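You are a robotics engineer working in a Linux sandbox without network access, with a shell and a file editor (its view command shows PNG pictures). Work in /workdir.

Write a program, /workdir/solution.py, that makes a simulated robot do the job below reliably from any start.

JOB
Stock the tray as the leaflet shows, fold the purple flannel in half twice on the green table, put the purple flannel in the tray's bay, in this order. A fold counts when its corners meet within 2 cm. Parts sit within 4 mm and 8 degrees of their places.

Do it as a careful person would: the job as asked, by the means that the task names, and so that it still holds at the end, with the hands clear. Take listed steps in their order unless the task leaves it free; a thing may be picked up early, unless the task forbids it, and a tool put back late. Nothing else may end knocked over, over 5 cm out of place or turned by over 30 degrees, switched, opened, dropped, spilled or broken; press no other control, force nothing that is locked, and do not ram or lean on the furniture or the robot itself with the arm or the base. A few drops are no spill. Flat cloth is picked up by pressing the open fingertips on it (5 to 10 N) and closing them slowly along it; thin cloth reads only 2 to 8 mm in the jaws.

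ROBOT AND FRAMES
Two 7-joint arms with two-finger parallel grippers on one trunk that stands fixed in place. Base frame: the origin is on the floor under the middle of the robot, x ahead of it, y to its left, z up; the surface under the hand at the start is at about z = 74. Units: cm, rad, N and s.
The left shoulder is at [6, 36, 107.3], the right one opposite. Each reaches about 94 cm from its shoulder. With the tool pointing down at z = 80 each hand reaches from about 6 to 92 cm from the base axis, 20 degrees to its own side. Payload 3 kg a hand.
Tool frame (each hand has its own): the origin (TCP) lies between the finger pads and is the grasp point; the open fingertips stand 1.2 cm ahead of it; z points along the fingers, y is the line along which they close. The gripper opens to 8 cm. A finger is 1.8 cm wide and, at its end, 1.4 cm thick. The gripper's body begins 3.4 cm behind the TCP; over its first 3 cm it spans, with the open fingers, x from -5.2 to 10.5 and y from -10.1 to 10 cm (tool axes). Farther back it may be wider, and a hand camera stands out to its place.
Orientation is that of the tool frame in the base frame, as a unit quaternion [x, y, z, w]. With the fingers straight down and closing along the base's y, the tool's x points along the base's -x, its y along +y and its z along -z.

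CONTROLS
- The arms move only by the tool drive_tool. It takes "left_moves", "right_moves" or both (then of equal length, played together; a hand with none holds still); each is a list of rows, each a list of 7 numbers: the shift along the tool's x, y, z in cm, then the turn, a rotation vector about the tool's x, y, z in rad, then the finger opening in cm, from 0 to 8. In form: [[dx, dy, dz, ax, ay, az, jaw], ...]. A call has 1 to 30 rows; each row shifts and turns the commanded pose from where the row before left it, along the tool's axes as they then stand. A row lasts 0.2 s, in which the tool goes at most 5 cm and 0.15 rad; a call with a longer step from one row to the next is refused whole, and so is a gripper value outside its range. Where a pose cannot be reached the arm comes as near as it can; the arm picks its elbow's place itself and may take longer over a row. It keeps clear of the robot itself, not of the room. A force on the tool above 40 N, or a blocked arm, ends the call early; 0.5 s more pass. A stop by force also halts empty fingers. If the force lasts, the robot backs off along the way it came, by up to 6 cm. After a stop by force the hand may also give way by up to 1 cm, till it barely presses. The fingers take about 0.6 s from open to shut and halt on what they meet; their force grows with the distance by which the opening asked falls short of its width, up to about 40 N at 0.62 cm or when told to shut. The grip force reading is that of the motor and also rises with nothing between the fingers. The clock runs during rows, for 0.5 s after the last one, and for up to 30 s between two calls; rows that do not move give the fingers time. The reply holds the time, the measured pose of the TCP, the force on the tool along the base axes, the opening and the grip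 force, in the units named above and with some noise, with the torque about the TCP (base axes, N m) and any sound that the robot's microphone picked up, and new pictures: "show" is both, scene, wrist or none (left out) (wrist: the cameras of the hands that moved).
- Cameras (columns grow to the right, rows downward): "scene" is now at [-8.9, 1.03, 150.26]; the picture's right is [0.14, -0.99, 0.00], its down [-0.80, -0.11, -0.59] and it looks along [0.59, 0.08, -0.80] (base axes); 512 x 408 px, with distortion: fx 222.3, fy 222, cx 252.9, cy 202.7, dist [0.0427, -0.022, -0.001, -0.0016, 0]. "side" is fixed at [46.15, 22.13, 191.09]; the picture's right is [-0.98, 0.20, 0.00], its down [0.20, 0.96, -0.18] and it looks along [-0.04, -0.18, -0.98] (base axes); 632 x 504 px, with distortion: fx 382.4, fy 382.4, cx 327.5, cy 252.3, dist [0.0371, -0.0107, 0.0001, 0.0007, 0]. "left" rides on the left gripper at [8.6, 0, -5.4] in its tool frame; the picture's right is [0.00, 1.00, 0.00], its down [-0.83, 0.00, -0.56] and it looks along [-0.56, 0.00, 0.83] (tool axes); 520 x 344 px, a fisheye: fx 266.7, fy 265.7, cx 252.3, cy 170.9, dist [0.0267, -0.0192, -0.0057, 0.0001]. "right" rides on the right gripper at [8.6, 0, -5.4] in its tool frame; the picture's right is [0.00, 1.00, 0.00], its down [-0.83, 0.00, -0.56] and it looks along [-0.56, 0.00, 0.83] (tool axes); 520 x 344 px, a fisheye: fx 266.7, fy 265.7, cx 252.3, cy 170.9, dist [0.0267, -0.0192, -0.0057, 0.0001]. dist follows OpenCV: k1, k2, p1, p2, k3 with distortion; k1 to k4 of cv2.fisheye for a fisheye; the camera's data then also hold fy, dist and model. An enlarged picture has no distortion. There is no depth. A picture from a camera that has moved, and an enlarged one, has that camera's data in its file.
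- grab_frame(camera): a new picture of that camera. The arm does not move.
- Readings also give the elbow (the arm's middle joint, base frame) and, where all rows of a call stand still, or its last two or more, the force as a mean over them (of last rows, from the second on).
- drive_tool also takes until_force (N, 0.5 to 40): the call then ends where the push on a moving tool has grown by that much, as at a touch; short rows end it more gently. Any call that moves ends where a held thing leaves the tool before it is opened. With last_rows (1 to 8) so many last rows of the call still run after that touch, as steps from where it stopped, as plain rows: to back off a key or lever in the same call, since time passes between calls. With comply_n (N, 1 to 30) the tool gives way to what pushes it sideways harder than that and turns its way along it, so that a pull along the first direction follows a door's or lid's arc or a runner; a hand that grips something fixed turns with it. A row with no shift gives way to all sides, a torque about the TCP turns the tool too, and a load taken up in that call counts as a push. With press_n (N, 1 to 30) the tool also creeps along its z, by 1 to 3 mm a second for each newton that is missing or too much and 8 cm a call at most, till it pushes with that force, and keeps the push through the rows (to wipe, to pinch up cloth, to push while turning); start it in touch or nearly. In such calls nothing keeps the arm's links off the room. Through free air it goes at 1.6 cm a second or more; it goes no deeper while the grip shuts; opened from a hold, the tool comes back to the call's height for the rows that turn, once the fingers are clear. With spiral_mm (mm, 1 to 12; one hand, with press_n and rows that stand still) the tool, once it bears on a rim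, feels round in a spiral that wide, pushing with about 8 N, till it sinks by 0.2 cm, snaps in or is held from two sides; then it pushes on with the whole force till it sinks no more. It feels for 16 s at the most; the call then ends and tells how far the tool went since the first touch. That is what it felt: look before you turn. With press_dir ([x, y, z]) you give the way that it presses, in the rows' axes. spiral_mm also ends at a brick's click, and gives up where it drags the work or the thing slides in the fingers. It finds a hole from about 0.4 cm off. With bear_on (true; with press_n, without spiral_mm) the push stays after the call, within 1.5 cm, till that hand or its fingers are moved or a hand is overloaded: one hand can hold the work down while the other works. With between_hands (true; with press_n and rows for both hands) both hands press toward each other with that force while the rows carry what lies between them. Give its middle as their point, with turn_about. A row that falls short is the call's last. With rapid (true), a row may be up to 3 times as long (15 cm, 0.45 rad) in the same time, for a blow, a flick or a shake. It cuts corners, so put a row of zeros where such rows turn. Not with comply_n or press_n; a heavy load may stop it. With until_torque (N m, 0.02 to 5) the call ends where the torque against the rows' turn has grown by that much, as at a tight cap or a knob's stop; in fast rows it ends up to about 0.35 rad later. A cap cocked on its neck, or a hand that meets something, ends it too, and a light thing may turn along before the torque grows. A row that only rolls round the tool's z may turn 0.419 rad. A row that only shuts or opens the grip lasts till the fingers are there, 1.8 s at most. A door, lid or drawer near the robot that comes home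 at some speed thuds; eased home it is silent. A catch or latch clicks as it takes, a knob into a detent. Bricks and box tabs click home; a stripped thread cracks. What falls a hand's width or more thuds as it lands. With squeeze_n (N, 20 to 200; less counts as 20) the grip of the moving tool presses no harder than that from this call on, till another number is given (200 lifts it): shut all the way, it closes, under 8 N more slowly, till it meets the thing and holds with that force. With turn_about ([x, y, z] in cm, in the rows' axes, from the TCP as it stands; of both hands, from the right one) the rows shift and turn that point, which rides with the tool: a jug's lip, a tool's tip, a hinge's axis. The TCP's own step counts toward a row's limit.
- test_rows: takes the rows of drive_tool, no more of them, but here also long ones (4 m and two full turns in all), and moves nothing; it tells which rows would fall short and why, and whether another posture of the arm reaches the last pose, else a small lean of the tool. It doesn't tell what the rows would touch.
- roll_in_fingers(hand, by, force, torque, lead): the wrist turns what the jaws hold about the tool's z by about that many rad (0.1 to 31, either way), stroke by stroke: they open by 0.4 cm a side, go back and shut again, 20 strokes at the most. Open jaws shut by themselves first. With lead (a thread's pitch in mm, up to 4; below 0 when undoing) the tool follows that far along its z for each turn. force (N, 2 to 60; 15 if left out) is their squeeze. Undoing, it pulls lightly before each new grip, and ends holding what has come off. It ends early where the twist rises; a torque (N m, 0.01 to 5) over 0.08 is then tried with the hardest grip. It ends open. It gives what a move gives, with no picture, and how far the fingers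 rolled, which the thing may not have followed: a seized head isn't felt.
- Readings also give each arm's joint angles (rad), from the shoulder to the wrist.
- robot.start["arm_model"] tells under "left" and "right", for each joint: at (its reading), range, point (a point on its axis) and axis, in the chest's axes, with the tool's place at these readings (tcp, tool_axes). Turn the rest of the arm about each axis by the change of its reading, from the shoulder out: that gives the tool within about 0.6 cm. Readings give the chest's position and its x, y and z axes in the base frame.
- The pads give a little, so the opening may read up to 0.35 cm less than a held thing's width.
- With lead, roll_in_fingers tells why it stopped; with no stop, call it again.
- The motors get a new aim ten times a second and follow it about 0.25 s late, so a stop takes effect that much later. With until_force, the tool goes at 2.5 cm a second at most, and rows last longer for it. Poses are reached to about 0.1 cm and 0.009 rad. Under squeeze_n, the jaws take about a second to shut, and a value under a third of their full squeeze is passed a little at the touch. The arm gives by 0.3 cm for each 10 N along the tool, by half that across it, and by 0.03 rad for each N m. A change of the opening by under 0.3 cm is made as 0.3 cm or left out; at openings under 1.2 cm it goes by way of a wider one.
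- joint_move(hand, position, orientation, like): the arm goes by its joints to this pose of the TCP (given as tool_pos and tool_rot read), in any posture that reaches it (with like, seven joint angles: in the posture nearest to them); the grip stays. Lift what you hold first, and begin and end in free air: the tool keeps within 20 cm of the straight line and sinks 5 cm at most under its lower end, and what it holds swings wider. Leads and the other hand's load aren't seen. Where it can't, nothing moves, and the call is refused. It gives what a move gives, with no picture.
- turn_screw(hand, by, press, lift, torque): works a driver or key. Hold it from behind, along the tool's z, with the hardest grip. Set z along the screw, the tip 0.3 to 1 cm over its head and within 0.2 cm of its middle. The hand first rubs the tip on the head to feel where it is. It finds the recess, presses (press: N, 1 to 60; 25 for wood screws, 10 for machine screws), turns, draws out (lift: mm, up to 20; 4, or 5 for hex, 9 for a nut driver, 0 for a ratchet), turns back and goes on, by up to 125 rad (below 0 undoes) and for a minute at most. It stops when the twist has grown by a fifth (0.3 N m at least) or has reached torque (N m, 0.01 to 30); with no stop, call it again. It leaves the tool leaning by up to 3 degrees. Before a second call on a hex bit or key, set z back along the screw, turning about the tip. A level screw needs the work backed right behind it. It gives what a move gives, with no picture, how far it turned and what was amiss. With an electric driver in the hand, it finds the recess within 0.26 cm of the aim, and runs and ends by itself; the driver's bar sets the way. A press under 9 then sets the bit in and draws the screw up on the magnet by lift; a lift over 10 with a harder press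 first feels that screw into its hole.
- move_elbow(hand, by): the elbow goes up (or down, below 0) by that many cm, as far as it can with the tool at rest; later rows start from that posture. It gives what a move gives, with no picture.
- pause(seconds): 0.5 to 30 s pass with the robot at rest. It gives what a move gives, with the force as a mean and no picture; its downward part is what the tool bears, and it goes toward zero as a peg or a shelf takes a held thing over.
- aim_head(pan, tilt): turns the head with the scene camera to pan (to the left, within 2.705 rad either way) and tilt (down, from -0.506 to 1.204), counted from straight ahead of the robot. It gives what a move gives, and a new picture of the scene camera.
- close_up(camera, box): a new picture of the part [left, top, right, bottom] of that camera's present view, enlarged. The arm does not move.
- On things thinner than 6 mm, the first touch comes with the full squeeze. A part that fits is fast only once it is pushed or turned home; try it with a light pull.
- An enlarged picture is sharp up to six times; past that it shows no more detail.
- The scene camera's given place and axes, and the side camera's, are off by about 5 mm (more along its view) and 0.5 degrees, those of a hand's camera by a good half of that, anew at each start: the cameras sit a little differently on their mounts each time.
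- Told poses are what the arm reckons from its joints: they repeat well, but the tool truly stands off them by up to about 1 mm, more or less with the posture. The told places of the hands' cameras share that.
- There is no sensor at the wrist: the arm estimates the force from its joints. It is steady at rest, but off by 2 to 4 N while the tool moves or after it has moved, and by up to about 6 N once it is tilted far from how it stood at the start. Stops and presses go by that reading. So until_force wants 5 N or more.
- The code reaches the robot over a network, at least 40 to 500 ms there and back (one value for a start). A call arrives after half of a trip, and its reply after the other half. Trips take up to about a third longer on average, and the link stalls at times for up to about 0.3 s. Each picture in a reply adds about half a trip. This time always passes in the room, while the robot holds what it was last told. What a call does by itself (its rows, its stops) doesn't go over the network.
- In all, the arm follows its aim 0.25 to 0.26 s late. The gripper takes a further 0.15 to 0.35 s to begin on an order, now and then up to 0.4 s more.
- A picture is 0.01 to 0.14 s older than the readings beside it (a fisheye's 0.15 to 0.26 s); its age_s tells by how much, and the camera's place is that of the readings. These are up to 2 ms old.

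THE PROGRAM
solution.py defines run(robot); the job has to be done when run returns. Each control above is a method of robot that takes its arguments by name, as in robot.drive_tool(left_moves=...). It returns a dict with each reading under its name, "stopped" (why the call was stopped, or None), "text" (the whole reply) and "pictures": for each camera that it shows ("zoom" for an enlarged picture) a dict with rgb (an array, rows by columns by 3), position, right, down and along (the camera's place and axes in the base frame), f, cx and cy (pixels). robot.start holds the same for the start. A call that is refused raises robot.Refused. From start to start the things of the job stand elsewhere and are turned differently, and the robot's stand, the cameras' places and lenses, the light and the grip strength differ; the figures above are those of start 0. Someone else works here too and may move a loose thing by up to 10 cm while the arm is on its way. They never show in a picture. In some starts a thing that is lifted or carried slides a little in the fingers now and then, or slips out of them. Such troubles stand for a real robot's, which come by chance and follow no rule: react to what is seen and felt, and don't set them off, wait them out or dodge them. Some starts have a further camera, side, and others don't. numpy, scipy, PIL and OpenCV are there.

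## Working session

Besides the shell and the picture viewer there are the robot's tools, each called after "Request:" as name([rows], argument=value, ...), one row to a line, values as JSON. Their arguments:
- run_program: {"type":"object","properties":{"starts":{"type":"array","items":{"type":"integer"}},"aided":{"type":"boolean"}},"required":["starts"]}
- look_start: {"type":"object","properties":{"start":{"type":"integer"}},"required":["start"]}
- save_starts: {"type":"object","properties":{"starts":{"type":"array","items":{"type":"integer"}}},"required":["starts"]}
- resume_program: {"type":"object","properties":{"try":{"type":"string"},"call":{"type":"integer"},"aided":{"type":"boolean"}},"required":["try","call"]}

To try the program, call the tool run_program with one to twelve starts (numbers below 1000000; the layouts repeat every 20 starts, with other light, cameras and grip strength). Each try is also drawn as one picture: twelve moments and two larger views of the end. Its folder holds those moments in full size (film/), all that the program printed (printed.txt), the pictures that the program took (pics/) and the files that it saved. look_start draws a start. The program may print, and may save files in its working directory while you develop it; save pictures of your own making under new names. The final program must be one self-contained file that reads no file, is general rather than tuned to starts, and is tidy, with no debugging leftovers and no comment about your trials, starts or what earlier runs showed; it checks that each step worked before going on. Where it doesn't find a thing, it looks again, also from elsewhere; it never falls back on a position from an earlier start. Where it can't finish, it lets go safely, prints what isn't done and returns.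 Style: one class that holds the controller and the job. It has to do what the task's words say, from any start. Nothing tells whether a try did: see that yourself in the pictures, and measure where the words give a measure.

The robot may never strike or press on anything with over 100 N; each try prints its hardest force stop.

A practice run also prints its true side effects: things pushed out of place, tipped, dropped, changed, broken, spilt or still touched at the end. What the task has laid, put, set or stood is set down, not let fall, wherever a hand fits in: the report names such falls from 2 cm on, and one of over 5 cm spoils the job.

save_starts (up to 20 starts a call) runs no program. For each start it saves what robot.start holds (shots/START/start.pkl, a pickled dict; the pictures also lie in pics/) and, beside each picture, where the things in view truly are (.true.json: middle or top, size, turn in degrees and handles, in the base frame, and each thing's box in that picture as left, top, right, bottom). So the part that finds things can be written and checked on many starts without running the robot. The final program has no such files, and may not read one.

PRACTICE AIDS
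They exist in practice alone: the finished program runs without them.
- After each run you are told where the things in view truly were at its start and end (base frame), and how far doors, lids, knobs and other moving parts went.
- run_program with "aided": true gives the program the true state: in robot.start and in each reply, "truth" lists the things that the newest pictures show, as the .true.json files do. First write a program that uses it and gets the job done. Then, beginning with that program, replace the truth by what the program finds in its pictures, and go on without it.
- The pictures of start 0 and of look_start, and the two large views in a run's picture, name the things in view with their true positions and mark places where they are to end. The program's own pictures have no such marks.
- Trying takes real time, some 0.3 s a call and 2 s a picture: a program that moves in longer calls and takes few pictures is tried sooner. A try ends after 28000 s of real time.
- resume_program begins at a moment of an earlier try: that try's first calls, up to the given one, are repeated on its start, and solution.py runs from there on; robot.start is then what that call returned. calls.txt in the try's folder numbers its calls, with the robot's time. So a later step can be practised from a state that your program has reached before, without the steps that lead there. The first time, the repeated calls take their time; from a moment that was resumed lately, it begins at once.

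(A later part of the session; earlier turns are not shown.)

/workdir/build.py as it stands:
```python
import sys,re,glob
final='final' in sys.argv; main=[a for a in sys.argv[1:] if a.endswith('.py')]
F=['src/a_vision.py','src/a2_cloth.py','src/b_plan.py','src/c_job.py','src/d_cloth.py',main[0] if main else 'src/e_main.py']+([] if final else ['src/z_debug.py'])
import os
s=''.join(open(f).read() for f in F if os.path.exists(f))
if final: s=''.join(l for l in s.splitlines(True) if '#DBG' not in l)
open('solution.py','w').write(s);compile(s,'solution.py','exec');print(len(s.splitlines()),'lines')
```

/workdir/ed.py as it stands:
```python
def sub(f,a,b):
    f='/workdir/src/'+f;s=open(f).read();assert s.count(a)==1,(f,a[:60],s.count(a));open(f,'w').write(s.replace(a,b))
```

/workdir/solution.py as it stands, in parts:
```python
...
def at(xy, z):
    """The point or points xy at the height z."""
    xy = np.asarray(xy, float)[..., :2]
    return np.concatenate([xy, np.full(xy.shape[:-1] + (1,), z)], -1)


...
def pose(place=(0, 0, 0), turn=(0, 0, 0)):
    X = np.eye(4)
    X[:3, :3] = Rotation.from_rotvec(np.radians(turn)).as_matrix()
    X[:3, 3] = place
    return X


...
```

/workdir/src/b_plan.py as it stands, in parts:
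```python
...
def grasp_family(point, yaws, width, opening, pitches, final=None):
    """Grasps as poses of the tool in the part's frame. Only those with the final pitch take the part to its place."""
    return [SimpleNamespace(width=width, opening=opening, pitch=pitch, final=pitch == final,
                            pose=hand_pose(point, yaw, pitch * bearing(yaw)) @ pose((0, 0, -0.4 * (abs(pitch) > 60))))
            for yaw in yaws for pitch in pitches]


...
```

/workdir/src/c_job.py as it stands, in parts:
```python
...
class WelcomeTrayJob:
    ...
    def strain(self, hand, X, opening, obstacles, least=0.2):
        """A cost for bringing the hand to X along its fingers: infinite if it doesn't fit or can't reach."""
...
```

```bash
cd /workdir && awk 'length>121 {print FILENAME": "FNR": "length}' src/*.py && grep -n "grasp_family((0, 0, z)" src/b_plan.py && grep -n "pose(at(part \* far" src/c_job.py && grep -n "Not in its place" src/e_main.py && wc -l src/*.py
```

```text
src/b_plan.py: 67: 123
src/c_job.py: 66: 134
src/c_job.py: 501: 326
src/c_job.py: 581: 181
src/c_job.py: 728: 122
src/d_cloth.py: 70: 150
src/d_cloth.py: 75: 194
src/d_cloth.py: 132: 157
src/d_cloth.py: 266: 170
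src/d_cloth.py: 311: 253
src/d_cloth.py: 329: 157
src/d_cloth.py: 347: 146
src/d_cloth.py: 430: 229
src/d_cloth.py: 435: 131
src/e_main.py: 28: 128
src/e_main.py: 31: 124
src/z_debug.py: 6: 254
src/z_debug.py: 15: 147
src/z_debug.py: 21: 253
67:                       for grasp in grasp_family((0, 0, z), range(0, 360, 10), 2.62, 3.2, (-68, -90, 90, 115, -115, 65))]),
728:            if all(self.strain('left', pose(at(part * far * way, 0)) @ Y, 0, obstacles, 0.1) < np.inf for part in (0, 1)):
31:        print('Not in its place: ' + ', '.join(missing) if missing else 'The tray is stocked and holds the folded flannel.')
   139 src/a2_cloth.py
   607 src/a_vision.py
   110 src/b_plan.py
   791 src/c_job.py
   447 src/d_cloth.py
    35 src/e_main.py
    57 src/z_debug.py
  2186 total
```

```bash
cd /workdir && sed -n 58,70p src/b_plan.py && sed -n 720,732p src/c_job.py && cat src/e_main.py
```

```text
    Y = X @ grasp.pose
    return Y @ pose(turn=(-np.degrees(np.arctan(Y[2, 1] / (Y[2, 2] - 1e-9))), 0, 0))


RAISING_GRASP = hand_pose((-0.4, 0, 5.5), 180, (68, 0))
PITCHES = (0, -22, 22, 35, -68, -78, -90, 90)
GRASPS = {
    **dict.fromkeys(BOTTLES, grasp_family((0, 0, 5.3), range(0, 360, 10), 2.62, 4.2, PITCHES, 0)
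                    + [grasp for z in (1.3, 3.3, 5.3)
                       for grasp in grasp_family((0, 0, z), range(0, 360, 10), 2.62, 3.2, (-68, -90, 90, 115, -115, 65))]),
    'tumbler': grasp_family((0, 0, 6.5), range(0, 360, 15), 5.2, 7.0, PITCHES, 0),
    'dish': ([grasp for x in (-3.57, 3.57) for z, pitch, final in ((2.15, 0, 0), (2.42, -24, -24), (2.3, 22, None))
              for grasp in grasp_family((x, 0, z), (90, -90), 0.25, 2.2, (pitch,), final)]
        offsets = middle - obstacles[:, :2]
        way, axis = (offsets / (norm(offsets, axis=1, keepdims=True) + 2) ** 6).sum(0), X[:2, 2] * shape.round
        way = unit(way - axis * (way @ axis))
        for lean, side, turn in itertools.product((0, 12, 24), (180, 90, -90), (90, -90, 0, 180)):
            # A rolling part goes half as far as the fingertips and wanders across them.
            behind, far = (0.3, 3.5) if not shape.round else (0.85, 3.4) if turn % 180 else (0.5, 2.0)
            Y = hand_pose(at(middle - behind * way, skin[:, 2].max() + 1.1), heading(way) + turn,
                          lean * bearing(heading(way) + side))
            if all(self.strain('left', pose(at(part * far * way, 0)) @ Y, 0, obstacles, 0.1) < np.inf for part in (0, 1)):
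                return Y, far * way
        return None

    def draw_clear(self, name):

    # ------------------------------------------------------------ the whole job

    def clear_hands(self):
        """Lowers whatever a hand still holds until it bears, lets go of it, and parks both arms."""
        for hand in SHOULDERS:
            if self.jaw[hand] == 0 and self.gap(hand) > 0.12:
                self.lower(hand)
                self.grip(hand, min(self.gap(hand) + 2, 8))
                self.move(hand, [raised(self.tool(hand), 10)], step=2.5)
        self.park()

    def do(self):
        stored = False
        try:
            self.set_up()
            self.stock_tray()
            self.check_tray()
            self.stock_tray()
            self.park(); self.look('scene'); final(self)  #DBG
            stored = self.fold_and_store()
            self.park('right')
            self.check_tray()
        except (LookupError, self.robot.Refused) as trouble:
            import traceback; log(traceback.format_exc()[-900:])  #DBG
            print('Stopped:', trouble)
        self.clear_hands()
        cloth(self, self.look('scene'), 'end'); final(self); log('END', stored, len(self.stocked), 't', self.reading['t'])  #DBG
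        missing = [f'the {name} bottle' if name in BOTTLES else f'the {name}' for name in SHAPES
                   if name not in self.stocked] + ['the folded flannel'] * (not stored)
        print('Not in its place: ' + ', '.join(missing) if missing else 'The tray is stocked and holds the folded flannel.')


def run(robot):
    WelcomeTrayJob(robot).do()
```

```bash
cd /workdir && cp -r src src_bak13 && python3 - <<'EOF'
from ed import sub
sub('b_plan.py', """                    + [grasp for z in (1.3, 3.3, 5.3)
                       for grasp in grasp_family((0, 0, z), range(0, 360, 10), 2.62, 3.2, (-68, -90, 90, 115, -115, 65))]),""",
"""                    + [grasp for z in (1.3, 3.3, 5.3) for grasp in
                       grasp_family((0, 0, z), range(0, 360, 10), 2.62, 3.2, (-68, -90, 90, 115, -115, 65))]),""")
sub('c_job.py', """            if all(self.strain('left', pose(at(part * far * way, 0)) @ Y, 0, obstacles, 0.1) < np.inf for part in (0, 1)):
""", """            ends = Y, pose(at(far * way, 0)) @ Y
            if all(self.strain('left', end, 0, obstacles, 0.1) < np.inf for end in ends):
""")
sub('e_main.py', """        print('Not in its place: ' + ', '.join(missing) if missing else 'The tray is stocked and holds the folded flannel.')
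""", """        if missing:
            print('Not in its place:', ', '.join(missing))
        else:
            print('The tray is stocked and holds the folded flannel.')
""")
EOF
python3 build.py final && awk 'length>121 {print FILENAME": "FNR": "length}' solution.py; wc -l solution.py; python3 -c "import ast;ast.parse(open('solution.py').read())"; grep -n "DBG\|log(\|truth" solution.py | head; python3 -c "
import time;t=time.time();import solution;print(time.time()-t)"
```

```text
2072 lines
2072 solution.py
187:# Mean and spread of log(red / green), log(blue / green) and log(brightness), each taken relative to the table's.
217:    """log(red / green), log(blue / green) and log(brightness), allowing for how colours pale near full white."""
218:    red, green, blue = np.moveaxis(np.log(np.asarray(rgb, np.float32) + 6), -1, 0)
453:    contrast = (paper - bare).max(1) + 0.6 * np.ptp(np.log(paper / bare), axis=1)
0.7058072090148926
```

Request:
run_program(starts=[210,211,212,213,214,215,216,217,218,219,220,221])

```text
start 210: the program ran to its end; ended at 754 s after 373 calls; force stops 0; side effects: none; picture: runs/047_start210/film.png
truly, at the start (base frame, cm): little green bottle middle [49.0, 60.7, 78.0], turned 80.0 degrees; little pink bottle middle [46.5, 55.5, 78.0], turned 176.0 degrees; little black bottle middle [42.5, 32.6, 78.0], turned -27.0 degrees; little yellow bottle middle [45.8, 42.8, 78.0], turned 30.0 degrees; blue tumbler middle [41.7, 23.0, 78.0], turned 93.0 degrees; soap dish middle [40.0, 11.6, 75.0], turned -92.0 degrees; guest soap middle [52.8, -13.4, 75.2], turned 47.0 degrees; purple flannel middle [62.4, -35.1, 75.8], its own corners [[58.3, -30.5, 74.3], [53.1, -46.2, 74.4], [62.0, -42.3, 75.1], [74.0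, -28.7, 74.3]], 39% lying open; green table top [73.4, 0.0, 74.0], turned -90.0 degrees; tray's bay top [60.4, 19.8, 74.6], turned -90.0 degrees; welcome tray middle [60.4, 27.0, 75.4], turned -90.0 degrees
truly, at the end (base frame, cm): little green bottle middle [68.6, 42.3, 78.6], turned -90.0 degrees; little pink bottle middle [63.2, 42.3, 78.6], turned -88.0 degrees; little black bottle middle [57.8, 42.2, 78.6], turned -91.0 degrees; little yellow bottle middle [52.4, 42.1, 78.6], turned -92.0 degrees; blue tumbler middle [65.6, 35.1, 78.6], turned 124.0 degrees; soap dish middle [55.5, 35.2, 75.6], turned -91.0 degrees; guest soap middle [55.5, 35.4, 76.3], turned 91.0 degrees; purple flannel middle [60.1, 19.7, 76.1], its own corners [[66.0, 11.4, 75.6], [67.3, 12.9, 77.5], [67.3, 13.6, 75.1], [67.1, 13.6, 75.9]], 27% lying open; green table top [73.4, 0.0, 74.0], turned -90.0 degrees; tray's bay top [60.4, 19.8, 74.6], turned -90.0 degrees
Not in its place: the folded flannel

start 211: the program ran to its end; ended at 1137 s after 510 calls; force stops 0; side effects: hk mini shampoo on the floor; picture: runs/047_start211/film.png
truly, at the start (base frame, cm): little green bottle middle [44.9, 22.7, 78.0], turned 7.0 degrees; little pink bottle middle [49.2, 13.4, 78.0], turned -25.0 degrees; little black bottle middle [60.4, 38.5, 78.0], turned 171.0 degrees; little yellow bottle middle [46.2, 42.9, 78.0], turned -2.0 degrees; blue tumbler middle [48.2, 2.9, 78.0], turned -83.0 degrees; soap dish middle [50.8, -16.4, 75.0], turned -113.0 degrees; guest soap middle [62.7, -13.5, 75.2], turned -11.0 degrees; purple flannel middle [62.2, -43.1, 75.7], its own corners [[59.9, -38.1, 74.3], [50.5, -51.3, 74.4], [57.7, -52.2, 74.8], [75.0, -40.9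, 74.3]], 38% lying open; green table top [78.4, -10.0, 74.0], turned -90.0 degrees; tray's bay top [65.4, 9.8, 74.6], turned -90.0 degrees; welcome tray middle [65.4, 17.0, 75.4], turned -90.0 degrees
truly, at the end (base frame, cm): little green bottle middle [-12.0, 55.5, 1.4], turned -153.0 degrees; little pink bottle middle [68.2, 32.1, 78.6], turned -93.0 degrees; little black bottle middle [62.6, 32.2, 78.6], turned -86.0 degrees; little yellow bottle middle [57.3, 32.2, 78.6], turned -92.0 degrees; blue tumbler middle [70.6, 25.2, 78.6], turned -52.0 degrees; soap dish middle [60.5, 25.3, 75.6], turned -90.0 degrees; guest soap middle [60.5, 25.0, 76.3], turned 91.0 degrees; purple flannel middle [65.8, 8.8, 76.0], its own corners [[72.7, 1.8, 75.0], [72.5, 2.7, 76.6], [72.6, 1.4, 75.8], [72.2, 1.3, 75.2]], 25% lying open; green table top [78.4, -10.0, 74.0], turned -90.0 degrees; tray's bay top [65.4, 9.8, 74.6], turned -90.0 degrees
Not in its place: the green bottle

start 212: the program ran to its end; ended at 787 s after 316 calls; force stops 0; side effects: none; picture: runs/047_start212/film.png
truly, at the start (base frame, cm): little green bottle middle [41.5, 38.8, 78.0], turned 155.0 degrees; little pink bottle middle [41.8, 9.8, 78.0], turned -150.0 degrees; little black bottle middle [40.8, 0.4, 78.0], turned 94.0 degrees; little yellow bottle middle [52.8, 40.6, 78.0], turned 172.0 degrees; blue tumbler middle [43.2, 20.5, 78.0], turned -122.0 degrees; soap dish middle [39.8, -13.9, 75.0], turned -149.0 degrees; guest soap middle [49.6, -14.4, 75.2], turned 79.0 degrees; purple flannel middle [65.1, -36.4, 75.7], its own corners [[60.9, -32.4, 74.3], [57.9, -48.5, 74.4], [63.8, -46.1, 74.9], [75.4, -30.3, 74.4]], 37% lying open; green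 table top [73.4, -10.0, 74.0], turned -90.0 degrees; tray's bay top [60.4, 9.8, 74.6], turned -90.0 degrees; welcome tray middle [60.4, 17.0, 75.4], turned -90.0 degrees; leaflet middle [87.5, 9.4, 87.3], turned -88.0 degrees
truly, at the end (base frame, cm): little green bottle middle [68.6, 32.2, 78.6], turned -89.0 degrees; little pink bottle middle [63.2, 32.1, 78.6], turned -92.0 degrees; little black bottle middle [57.8, 32.2, 78.6], turned -89.0 degrees; little yellow bottle middle [52.4, 32.2, 78.6], turned -90.0 degrees; blue tumbler middle [65.6, 25.1, 78.6], turned -155.0 degrees; soap dish middle [55.4, 25.2, 75.6], turned -90.0 degrees; guest soap middle [55.4, 25.1, 76.3], turned 91.0 degrees; purple flannel middle [60.7, 8.5, 75.9], its own corners [[68.0, 1.5, 75.3], [67.9, 1.4, 76.8], [67.6, 2.4, 77.4], [67.1, 1.9, 74.9]], 26% lying open; green table top [73.4, -10.0, 74.0], turned -90.0 degrees; tray's bay top [60.4, 9.8, 74.6], turned -90.0 degrees
The tray is stocked and holds the folded flannel.

start 213: the program ran to its end; ended at 840 s after 401 calls; force stops 0; side effects: none; picture: runs/047_start213/film.png
truly, at the start (base frame, cm): little green bottle middle [34.5, 20.2, 78.0], turned 48.0 degrees; little pink bottle middle [28.9, 37.5, 78.0], turned 54.0 degrees; little black bottle middle [33.5, 28.9, 78.0], turned 93.0 degrees; little yellow bottle middle [25.6, 12.7, 78.0], turned -107.0 degrees; blue tumbler middle [32.2, 12.6, 78.0], turned -75.0 degrees; soap dish middle [31.2, -0.2, 75.0], turned 92.0 degrees; guest soap middle [40.6, -8.3, 75.2], turned 162.0 degrees; purple flannel middle [49.8, -33.7, 75.6], its own corners [[46.6, -28.9, 74.3], [39.0, -42.8, 74.4], [45.6, -43.3, 74.6], [63.2, -29.9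, 74.3]], 40% lying open; green table top [63.4, -5.0, 74.0], turned -90.0 degrees; tray's bay top [50.4, 14.9, 74.6], turned -90.0 degrees; welcome tray middle [50.4, 22.0, 75.4], turned -90.0 degrees; leaflet middle [83.4, 26.3, 87.3], turned -95.0 degrees
truly, at the end (base frame, cm): little green bottle middle [57.4, 40.7, 78.6], turned -97.0 degrees; little pink bottle middle [52.0, 40.4, 78.6], turned -83.0 degrees; little black bottle middle [46.7, 40.0, 78.6], turned -83.0 degrees; little yellow bottle middle [41.3, 39.5, 78.6], turned -86.0 degrees; blue tumbler middle [55.0, 33.6, 78.6], turned -9.0 degrees; soap dish middle [45.0, 32.7, 75.6], turned 94.0 degrees; guest soap middle [45.0, 32.7, 76.3], turned -82.0 degrees; purple flannel middle [50.8, 17.0, 76.0], its own corners [[58.4, 10.7, 75.5], [57.3, 10.0, 76.0], [58.2, 11.1, 76.8], [58.5, 10.5, 74.9]], 25% lying open; green table top [63.4, -5.0, 74.0], turned -90.0 degrees; tray's bay top [51.1, 17.8, 74.6], turned -85.0 degrees
The tray is stocked and holds the folded flannel.

start 214: the program ran to its end; ended at 687 s after 283 calls; force stops 0; side effects: none; picture: runs/047_start214/film.png
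truly, at the start (base frame, cm): little green bottle middle [43.3, 39.1, 78.0], turned -157.0 degrees; little pink bottle middle [56.3, -18.3, 78.0], turned 91.0 degrees; little black bottle middle [44.4, 33.2, 78.0], turned -180.0 degrees; little yellow bottle middle [38.3, 26.5, 78.0], turned -133.0 degrees; blue tumbler middle [41.5, 18.6, 78.0], turned -94.0 degrees; soap dish middle [42.3, 6.9, 75.0], turned -64.0 degrees; guest soap middle [47.2, -19.7, 75.2], turned -180.0 degrees; purple flannel middle [57.8, -38.4, 75.7], its own corners [[55.1, -33.5, 74.3], [47.2, -46.8, 74.4], [53.1, -46.6, 76.2], [71.3, -35.2, 74.3]], 37% lying open; green table top [73.4, -10.0, 74.0], turned -90.0 degrees; tray's bay top [60.4, 9.8, 74.6], turned -90.0 degrees; welcome tray middle [60.4, 17.0, 75.4], turned -90.0 degrees; leaflet middle [91.5, 10.2, 87.3], turned -97.0 degrees
truly, at the end (base frame, cm): little green bottle middle [68.5, 32.1, 78.6], turned -89.0 degrees; little pink bottle middle [63.2, 32.2, 78.6], turned -88.0 degrees; little black bottle middle [57.8, 32.2, 78.6], turned -89.0 degrees; little yellow bottle middle [52.4, 32.1, 78.6], turned -92.0 degrees; blue tumbler middle [65.6, 25.1, 78.6], turned -129.0 degrees; soap dish middle [55.4, 25.2, 75.6], turned -90.0 degrees; guest soap middle [55.5, 25.1, 76.3], turned -89.0 degrees; purple flannel middle [60.1, 8.6, 75.9], its own corners [[66.6, 1.6, 74.9], [66.8, 2.0, 77.6], [66.7, 1.0, 76.6], [66.4, 1.2, 75.6]], 25% lying open; green table top [73.4, -10.0, 74.0], turned -90.0 degrees; tray's bay top [60.4, 9.8, 74.6], turned -90.0 degrees
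The tray is stocked and holds the folded flannel.

start 215: the program ran to its end; ended at 522 s after 257 calls; force stops 0; side effects: none; picture: runs/047_start215/film.png
truly, at the start (base frame, cm): little green bottle middle [43.4, 38.5, 78.0], turned -68.0 degrees; little pink bottle middle [36.0, 20.3, 78.0], turned 125.0 degrees; little black bottle middle [35.2, -7.0, 78.0], turned 99.0 degrees; little yellow bottle middle [36.7, 42.7, 78.0], turned -166.0 degrees; blue tumbler middle [38.0, 7.5, 78.0], turned -135.0 degrees; soap dish middle [37.8, -34.0, 75.0], turned -170.0 degrees; guest soap middle [54.3, -12.7, 75.2], turned -31.0 degrees; purple flannel middle [50.9, -41.7, 75.7], its own corners [[48.4, -35.9, 74.3], [38.5, -48.8, 74.4], [45.2, -49.9, 74.9], [63.7, -41.3, 74.3]], 37% lying open; green table top [68.4, -15.0, 74.0], turned -90.0 degrees; tray's bay top [55.4, 4.9, 74.6], turned -90.0 degrees; welcome tray middle [55.4, 12.0, 75.4], turned -90.0 degrees; leaflet middle [86.4, 11.1, 87.3], turned -103.0 degrees
truly, at the end (base frame, cm): little green bottle middle [63.5, 27.3, 78.6], turned -91.0 degrees; little pink bottle middle [58.0, 27.1, 78.6], turned -87.0 degrees; little black bottle middle [52.8, 27.2, 78.6], turned -88.0 degrees; little yellow bottle middle [47.2, 27.2, 78.6], turned -87.0 degrees; blue tumbler middle [60.6, 20.2, 78.6], turned -107.0 degrees; soap dish middle [50.4, 20.1, 75.6], turned -90.0 degrees; guest soap middle [50.3, 20.1, 76.3], turned 87.0 degrees; purple flannel middle [55.6, 4.5, 76.0], its own corners [[62.6, -2.1, 74.9], [62.6, -2.1, 77.3], [62.5, -1.7, 76.4], [62.0, -2.5, 75.2]], 25% lying open; green table top [68.4, -15.0, 74.0], turned -90.0 degrees; tray's bay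 top [55.4, 4.8, 74.6], turned -90.0 degrees
The tray is stocked and holds the folded flannel.

start 216: the program ran to its end; ended at 795 s after 330 calls; force stops 0; side effects: none; picture: runs/047_start216/film.png
truly, at the start (base frame, cm): little green bottle middle [30.0, 39.3, 78.0], turned -135.0 degrees; little pink bottle middle [31.2, -9.8, 78.0], turned 179.0 degrees; little black bottle middle [41.2, 50.3, 78.0], turned -158.0 degrees; little yellow bottle middle [35.4, 28.2, 78.0], turned 110.0 degrees; blue tumbler middle [27.1, 27.5, 78.0], turned -51.0 degrees; soap dish middle [41.8, 2.4, 75.0], turned 158.0 degrees; guest soap middle [31.5, 1.5, 75.2], turned 69.0 degrees; purple flannel middle [49.6, -22.9, 75.6], its own corners [[47.2, -18.3, 74.3], [39.2, -31.8, 74.4], [44.3, -29.8, 75.4], [62.2, -19.4, 74.3]], 36% lying open; green table top [63.4, 0.0, 74.0], turned -90.0 degrees; tray's bay top [50.4, 19.8, 74.6], turned -90.0 degrees; welcome tray middle [50.4, 27.0, 75.4], turned -90.0 degrees; leaflet middle [79.8, 37.5, 87.3], turned -104.0 degrees
truly, at the end (base frame, cm): little green bottle middle [58.6, 42.2, 78.6], turned -89.0 degrees; little pink bottle middle [53.2, 42.3, 78.6], turned -89.0 degrees; little black bottle middle [47.8, 42.1, 78.6], turned -90.0 degrees; little yellow bottle middle [42.4, 42.2, 78.6], turned -90.0 degrees; blue tumbler middle [55.6, 35.1, 78.6], turned -23.0 degrees; soap dish middle [45.6, 35.1, 75.6], turned 90.0 degrees; guest soap middle [45.6, 35.1, 76.3], turned 93.0 degrees; purple flannel middle [49.3, 18.8, 76.0], its own corners [[56.3, 11.9, 74.9], [57.0, 12.7, 77.4], [56.0, 11.4, 76.0], [55.6, 12.0, 75.5]], 25% lying open; green table top [63.4, 0.0,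 74.0], turned -90.0 degrees; tray's bay top [50.4, 19.8, 74.6], turned -90.0 degrees
The tray is stocked and holds the folded flannel.

start 217: the program ran to its end; ended at 581 s after 278 calls; force stops 0; side effects: none; picture: runs/047_start217/film.png
truly, at the start (base frame, cm): little green bottle middle [51.0, 51.1, 78.0], turned 87.0 degrees; little pink bottle middle [61.5, -8.4, 78.0], turned -116.0 degrees; little black bottle middle [44.9, 22.3, 78.0], turned 69.0 degrees; little yellow bottle middle [42.5, 50.9, 78.0], turned 15.0 degrees; blue tumbler middle [48.5, -20.8, 78.0], turned 77.0 degrees; soap dish middle [42.4, 10.2, 75.0], turned -164.0 degrees; guest soap middle [38.8, 0.3, 75.2], turned 16.0 degrees; purple flannel middle [52.8, -32.1, 75.7], its own corners [[47.9, -29.3, 74.3], [48.2, -45.4, 74.4], [54.5, -42.1, 74.8], [62.6, -22.4, 74.3]], 38% lying open; green table top [73.4, -5.0, 74.0], turned -90.0 degrees; tray's bay top [60.4, 14.8, 74.6], turned -90.0 degrees; welcome tray middle [60.4, 22.0, 75.4], turned -90.0 degrees; leaflet middle [94.4, 21.7, 87.3], turned -97.0 degrees
truly, at the end (base frame, cm): little green bottle middle [68.6, 35.0, 78.6], turned -85.0 degrees; little pink bottle middle [63.2, 34.7, 78.6], turned -89.0 degrees; little black bottle middle [57.8, 34.5, 78.6], turned -86.0 degrees; little yellow bottle middle [52.3, 34.2, 78.6], turned -91.0 degrees; blue tumbler middle [66.0, 27.9, 78.6], turned 139.0 degrees; soap dish middle [55.9, 27.5, 75.6], turned -87.0 degrees; guest soap middle [55.8, 27.5, 76.3], turned 90.0 degrees; purple flannel middle [61.7, 11.9, 76.0], its own corners [[69.0, 5.1, 74.9], [68.1, 5.1, 76.6], [68.3, 4.7, 76.0], [68.6, 5.2, 75.4]], 25% lying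 open; green table top [73.4, -5.0, 74.0], turned -90.0 degrees; tray's bay top [61.5, 12.3, 74.6], turned -87.0 degrees
The tray is stocked and holds the folded flannel.

start 218: the program ran to its end; ended at 710 s after 311 calls; force stops 0; side effects: none; picture: runs/047_start218/film.png
truly, at the start (base frame, cm): little green bottle middle [40.8, 52.5, 78.0], turned 133.0 degrees; little pink bottle middle [50.4, 0.5, 78.0], turned -60.0 degrees; little black bottle middle [35.7, 40.7, 78.0], turned -48.0 degrees; little yellow bottle middle [32.1, 34.9, 78.0], turned -175.0 degrees; blue tumbler middle [38.8, 26.2, 78.0], turned -99.0 degrees; soap dish middle [33.9, 11.9, 75.0], turned -89.0 degrees; guest soap middle [37.1, -10.5, 75.2], turned 75.0 degrees; purple flannel middle [54.7, -32.0, 75.5], its own corners [[49.8, -28.6, 74.3], [50.5, -45.6, 74.4], [54.8, -41.8, 74.8], [65.3, -23.3, 74.3]], 39% lying open; green table top [68.4, 0.0, 74.0], turned -90.0 degrees; tray's bay top [55.4, 19.8, 74.6], turned -90.0 degrees; welcome tray middle [55.4, 27.0, 75.4], turned -90.0 degrees; leaflet middle [80.7, 25.6, 87.3], turned -95.0 degrees
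truly, at the end (base frame, cm): little green bottle middle [63.6, 42.2, 78.6], turned -90.0 degrees; little pink bottle middle [58.1, 42.2, 78.6], turned -92.0 degrees; little black bottle middle [52.8, 42.1, 78.6], turned -90.0 degrees; little yellow bottle middle [47.4, 42.2, 78.6], turned -88.0 degrees; blue tumbler middle [60.7, 35.1, 78.6], turned -70.0 degrees; soap dish middle [50.5, 35.2, 75.6], turned -90.0 degrees; guest soap middle [50.4, 35.2, 76.3], turned 91.0 degrees; purple flannel middle [55.6, 19.1, 76.0], its own corners [[63.1, 12.5, 74.9], [62.2, 12.8, 77.8], [62.0, 11.8, 76.6], [62.3, 11.9, 75.2]], 25% lying open; green table top [68.4, 0.0, 74.0], turned -90.0 degrees; tray's bay top [55.4, 19.8, 74.6], turned -90.0 degrees
The tray is stocked and holds the folded flannel.

start 219: the program ran to its end; ended at 578 s after 263 calls; force stops 0; side effects: none; picture: runs/047_start219/film.png
truly, at the start (base frame, cm): little green bottle middle [46.3, 31.5, 78.0], turned 82.0 degrees; little pink bottle middle [56.0, 45.9, 78.0], turned 150.0 degrees; little black bottle middle [43.0, 45.0, 78.0], turned 141.0 degrees; little yellow bottle middle [40.8, 22.1, 78.0], turned 45.0 degrees; blue tumbler middle [40.8, 13.8, 78.0], turned 114.0 degrees; soap dish middle [46.3, -11.8, 75.0], turned 123.0 degrees; guest soap middle [57.0, -3.7, 75.2], turned -114.0 degrees; purple flannel middle [58.2, -38.4, 75.6], its own corners [[54.1, -34.9, 74.3], [51.7, -50.6, 74.4], [56.5, -48.5, 74.9], [70.0, -31.2, 74.3]], 38% lying open; green table top [73.4, -5.0, 74.0], turned -90.0 degrees; tray's bay top [60.4, 14.8, 74.6], turned -90.0 degrees; welcome tray middle [60.4, 22.0, 75.4], turned -90.0 degrees
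truly, at the end (base frame, cm): little green bottle middle [68.6, 37.3, 78.6], turned -92.0 degrees; little pink bottle middle [63.2, 37.2, 78.6], turned -88.0 degrees; little black bottle middle [57.8, 37.2, 78.6], turned -88.0 degrees; little yellow bottle middle [52.4, 37.1, 78.6], turned -92.0 degrees; blue tumbler middle [65.6, 30.1, 78.6], turned -126.0 degrees; soap dish middle [55.5, 30.2, 75.6], turned 90.0 degrees; guest soap middle [55.4, 29.9, 76.3], turned -87.0 degrees; purple flannel middle [60.2, 13.8, 75.9], its own corners [[66.6, 6.5, 75.3], [67.0, 6.0, 75.7], [67.1, 7.2, 76.9], [66.9, 7.0, 74.9]], 26% lying open; green table top [73.4, -5.0, 74.0], turned -90.0 degrees; tray's bay top [60.4, 14.8, 74.6], turned -90.0 degrees
The tray is stocked and holds the folded flannel.

start 220: the program ran to its end; ended at 627 s after 282 calls; force stops 0; side effects: none; picture: runs/047_start220/film.png
truly, at the start (base frame, cm): little green bottle middle [38.7, 25.9, 78.0], turned 131.0 degrees; little pink bottle middle [53.0, -13.8, 78.0], turned 29.0 degrees; little black bottle middle [50.1, 39.7, 78.0], turned -39.0 degrees; little yellow bottle middle [46.9, -9.5, 78.0], turned 63.0 degrees; blue tumbler middle [36.1, 17.1, 78.0], turned -81.0 degrees; soap dish middle [35.9, 4.8, 75.0], turned 129.0 degrees; guest soap middle [40.2, -19.8, 75.2], turned 29.0 degrees; purple flannel middle [51.2, -33.7, 75.5], its own corners [[45.9, -31.4, 74.3], [48.0, -47.5, 74.4], [53.7, -43.0, 75.0], [59.5, -22.6, 74.3]], 39% lying open; green table top [68.4, -10.0, 74.0], turned -90.0 degrees; tray's bay top [55.4, 9.9, 74.6], turned -90.0 degrees; leaflet middle [77.8, 30.3, 87.3], turned -90.0 degrees; welcome tray middle [55.4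, 17.0, 75.4], turned -90.0 degrees
truly, at the end (base frame, cm): little green bottle middle [63.6, 32.2, 78.6], turned -89.0 degrees; little pink bottle middle [58.2, 32.2, 78.6], turned -88.0 degrees; little black bottle middle [52.8, 32.2, 78.6], turned -90.0 degrees; little yellow bottle middle [47.4, 32.2, 78.6], turned -88.0 degrees; blue tumbler middle [60.7, 25.2, 78.6], turned -111.0 degrees; soap dish middle [50.5, 25.2, 75.6], turned 90.0 degrees; guest soap middle [50.4, 25.3, 76.3], turned 90.0 degrees; purple flannel middle [55.4, 8.8, 76.0], its own corners [[62.3, 1.6, 76.5], [60.6, 1.7, 77.3], [62.5, 2.3, 74.9], [62.7, 1.8, 75.4]], 25% lying open; green table top [68.4, -10.0, 74.0], turned -90.0 degrees; tray's bay top [55.4, 9.8, 74.6], turned -90.0 degrees
The tray is stocked and holds the folded flannel.

start 221: the program ran to its end; ended at 720 s after 346 calls; force stops 0; side effects: none; picture: runs/047_start221/film.png
truly, at the start (base frame, cm): little green bottle middle [46.1, 49.2, 78.0], turned -56.0 degrees; little pink bottle middle [51.2, 25.7, 78.0], turned 8.0 degrees; little black bottle middle [49.3, 41.3, 78.0], turned 30.0 degrees; little yellow bottle middle [53.4, 50.7, 78.0], turned 14.0 degrees; blue tumbler middle [64.8, 0.8, 78.0], turned -139.0 degrees; soap dish middle [50.6, 15.1, 75.0], turned -174.0 degrees; guest soap middle [58.8, -10.0, 75.2], turned 40.0 degrees; purple flannel middle [73.5, -24.1, 75.7], its own corners [[69.6, -19.5, 74.3], [63.4, -34.2, 74.4], [72.5, -31.4, 75.1], [85.6, -18.3, 74.3]], 38% lying open; green table top [83.4, 0.0, 74.0], turned -90.0 degrees; tray's bay top [70.4, 19.8, 74.6], turned -90.0 degrees; welcome tray middle [70.4, 27.0, 75.4], turned -90.0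 degrees
truly, at the end (base frame, cm): little green bottle middle [78.6, 42.2, 78.6], turned -90.0 degrees; little pink bottle middle [73.1, 42.2, 78.6], turned -92.0 degrees; little black bottle middle [67.8, 42.1, 78.6], turned -91.0 degrees; little yellow bottle middle [62.4, 42.2, 78.6], turned -92.0 degrees; blue tumbler middle [75.7, 35.2, 78.6], turned -107.0 degrees; soap dish middle [65.5, 35.2, 75.6], turned 90.0 degrees; guest soap middle [65.6, 35.2, 76.3], turned 92.0 degrees; purple flannel middle [70.0, 17.2, 76.0], its own corners [[77.8, 9.9, 75.6], [76.6, 11.5, 75.8], [76.9, 10.7, 76.7], [77.9, 11.6, 77.4]], 25% lying open; green table top [83.4, 0.0, 74.0], turned -90.0 degrees; tray's bay top [70.4, 19.8, 74.6], turned -90.0 degrees
The tray is stocked and holds the folded flannel.
```

```bash
cd /workdir && ls runs/047_start211 && cat runs/047_start211/printed.txt; cat runs/047_start210/printed.txt; ls runs/047_start211/pics | wc -l; head -30 runs/047_start211/calls.txt
```

```text
calls.txt
film
film.png
pics
printed.txt
solution.py
Not in its place: the green bottle
Not in its place: the folded flannel
440
1 5.1 s drive_tool
2 8.7 s drive_tool
3 10.0 s aim_head
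4 10.5 s grab_frame
5 13.6 s close_up
6 18.8 s drive_tool
7 19.1 s grab_frame
8 23.1 s drive_tool
9 23.4 s grab_frame
10 25.9 s drive_tool
11 26.2 s grab_frame
12 29.5 s drive_tool
13 29.8 s grab_frame
14 35.4 s drive_tool
15 35.7 s grab_frame
16 36.2 s close_up
17 37.0 s grab_frame
18 39.1 s aim_head
19 39.6 s grab_frame
20 41.8 s close_up
21 42.4 s close_up
22 43.0 s close_up
23 55.3 s drive_tool
24 55.6 s grab_frame
25 63.0 s drive_tool
26 63.2 s grab_frame
27 65.3 s drive_tool
28 68.6 s drive_tool
29 68.9 s grab_frame
30 71.0 s drive_tool
```

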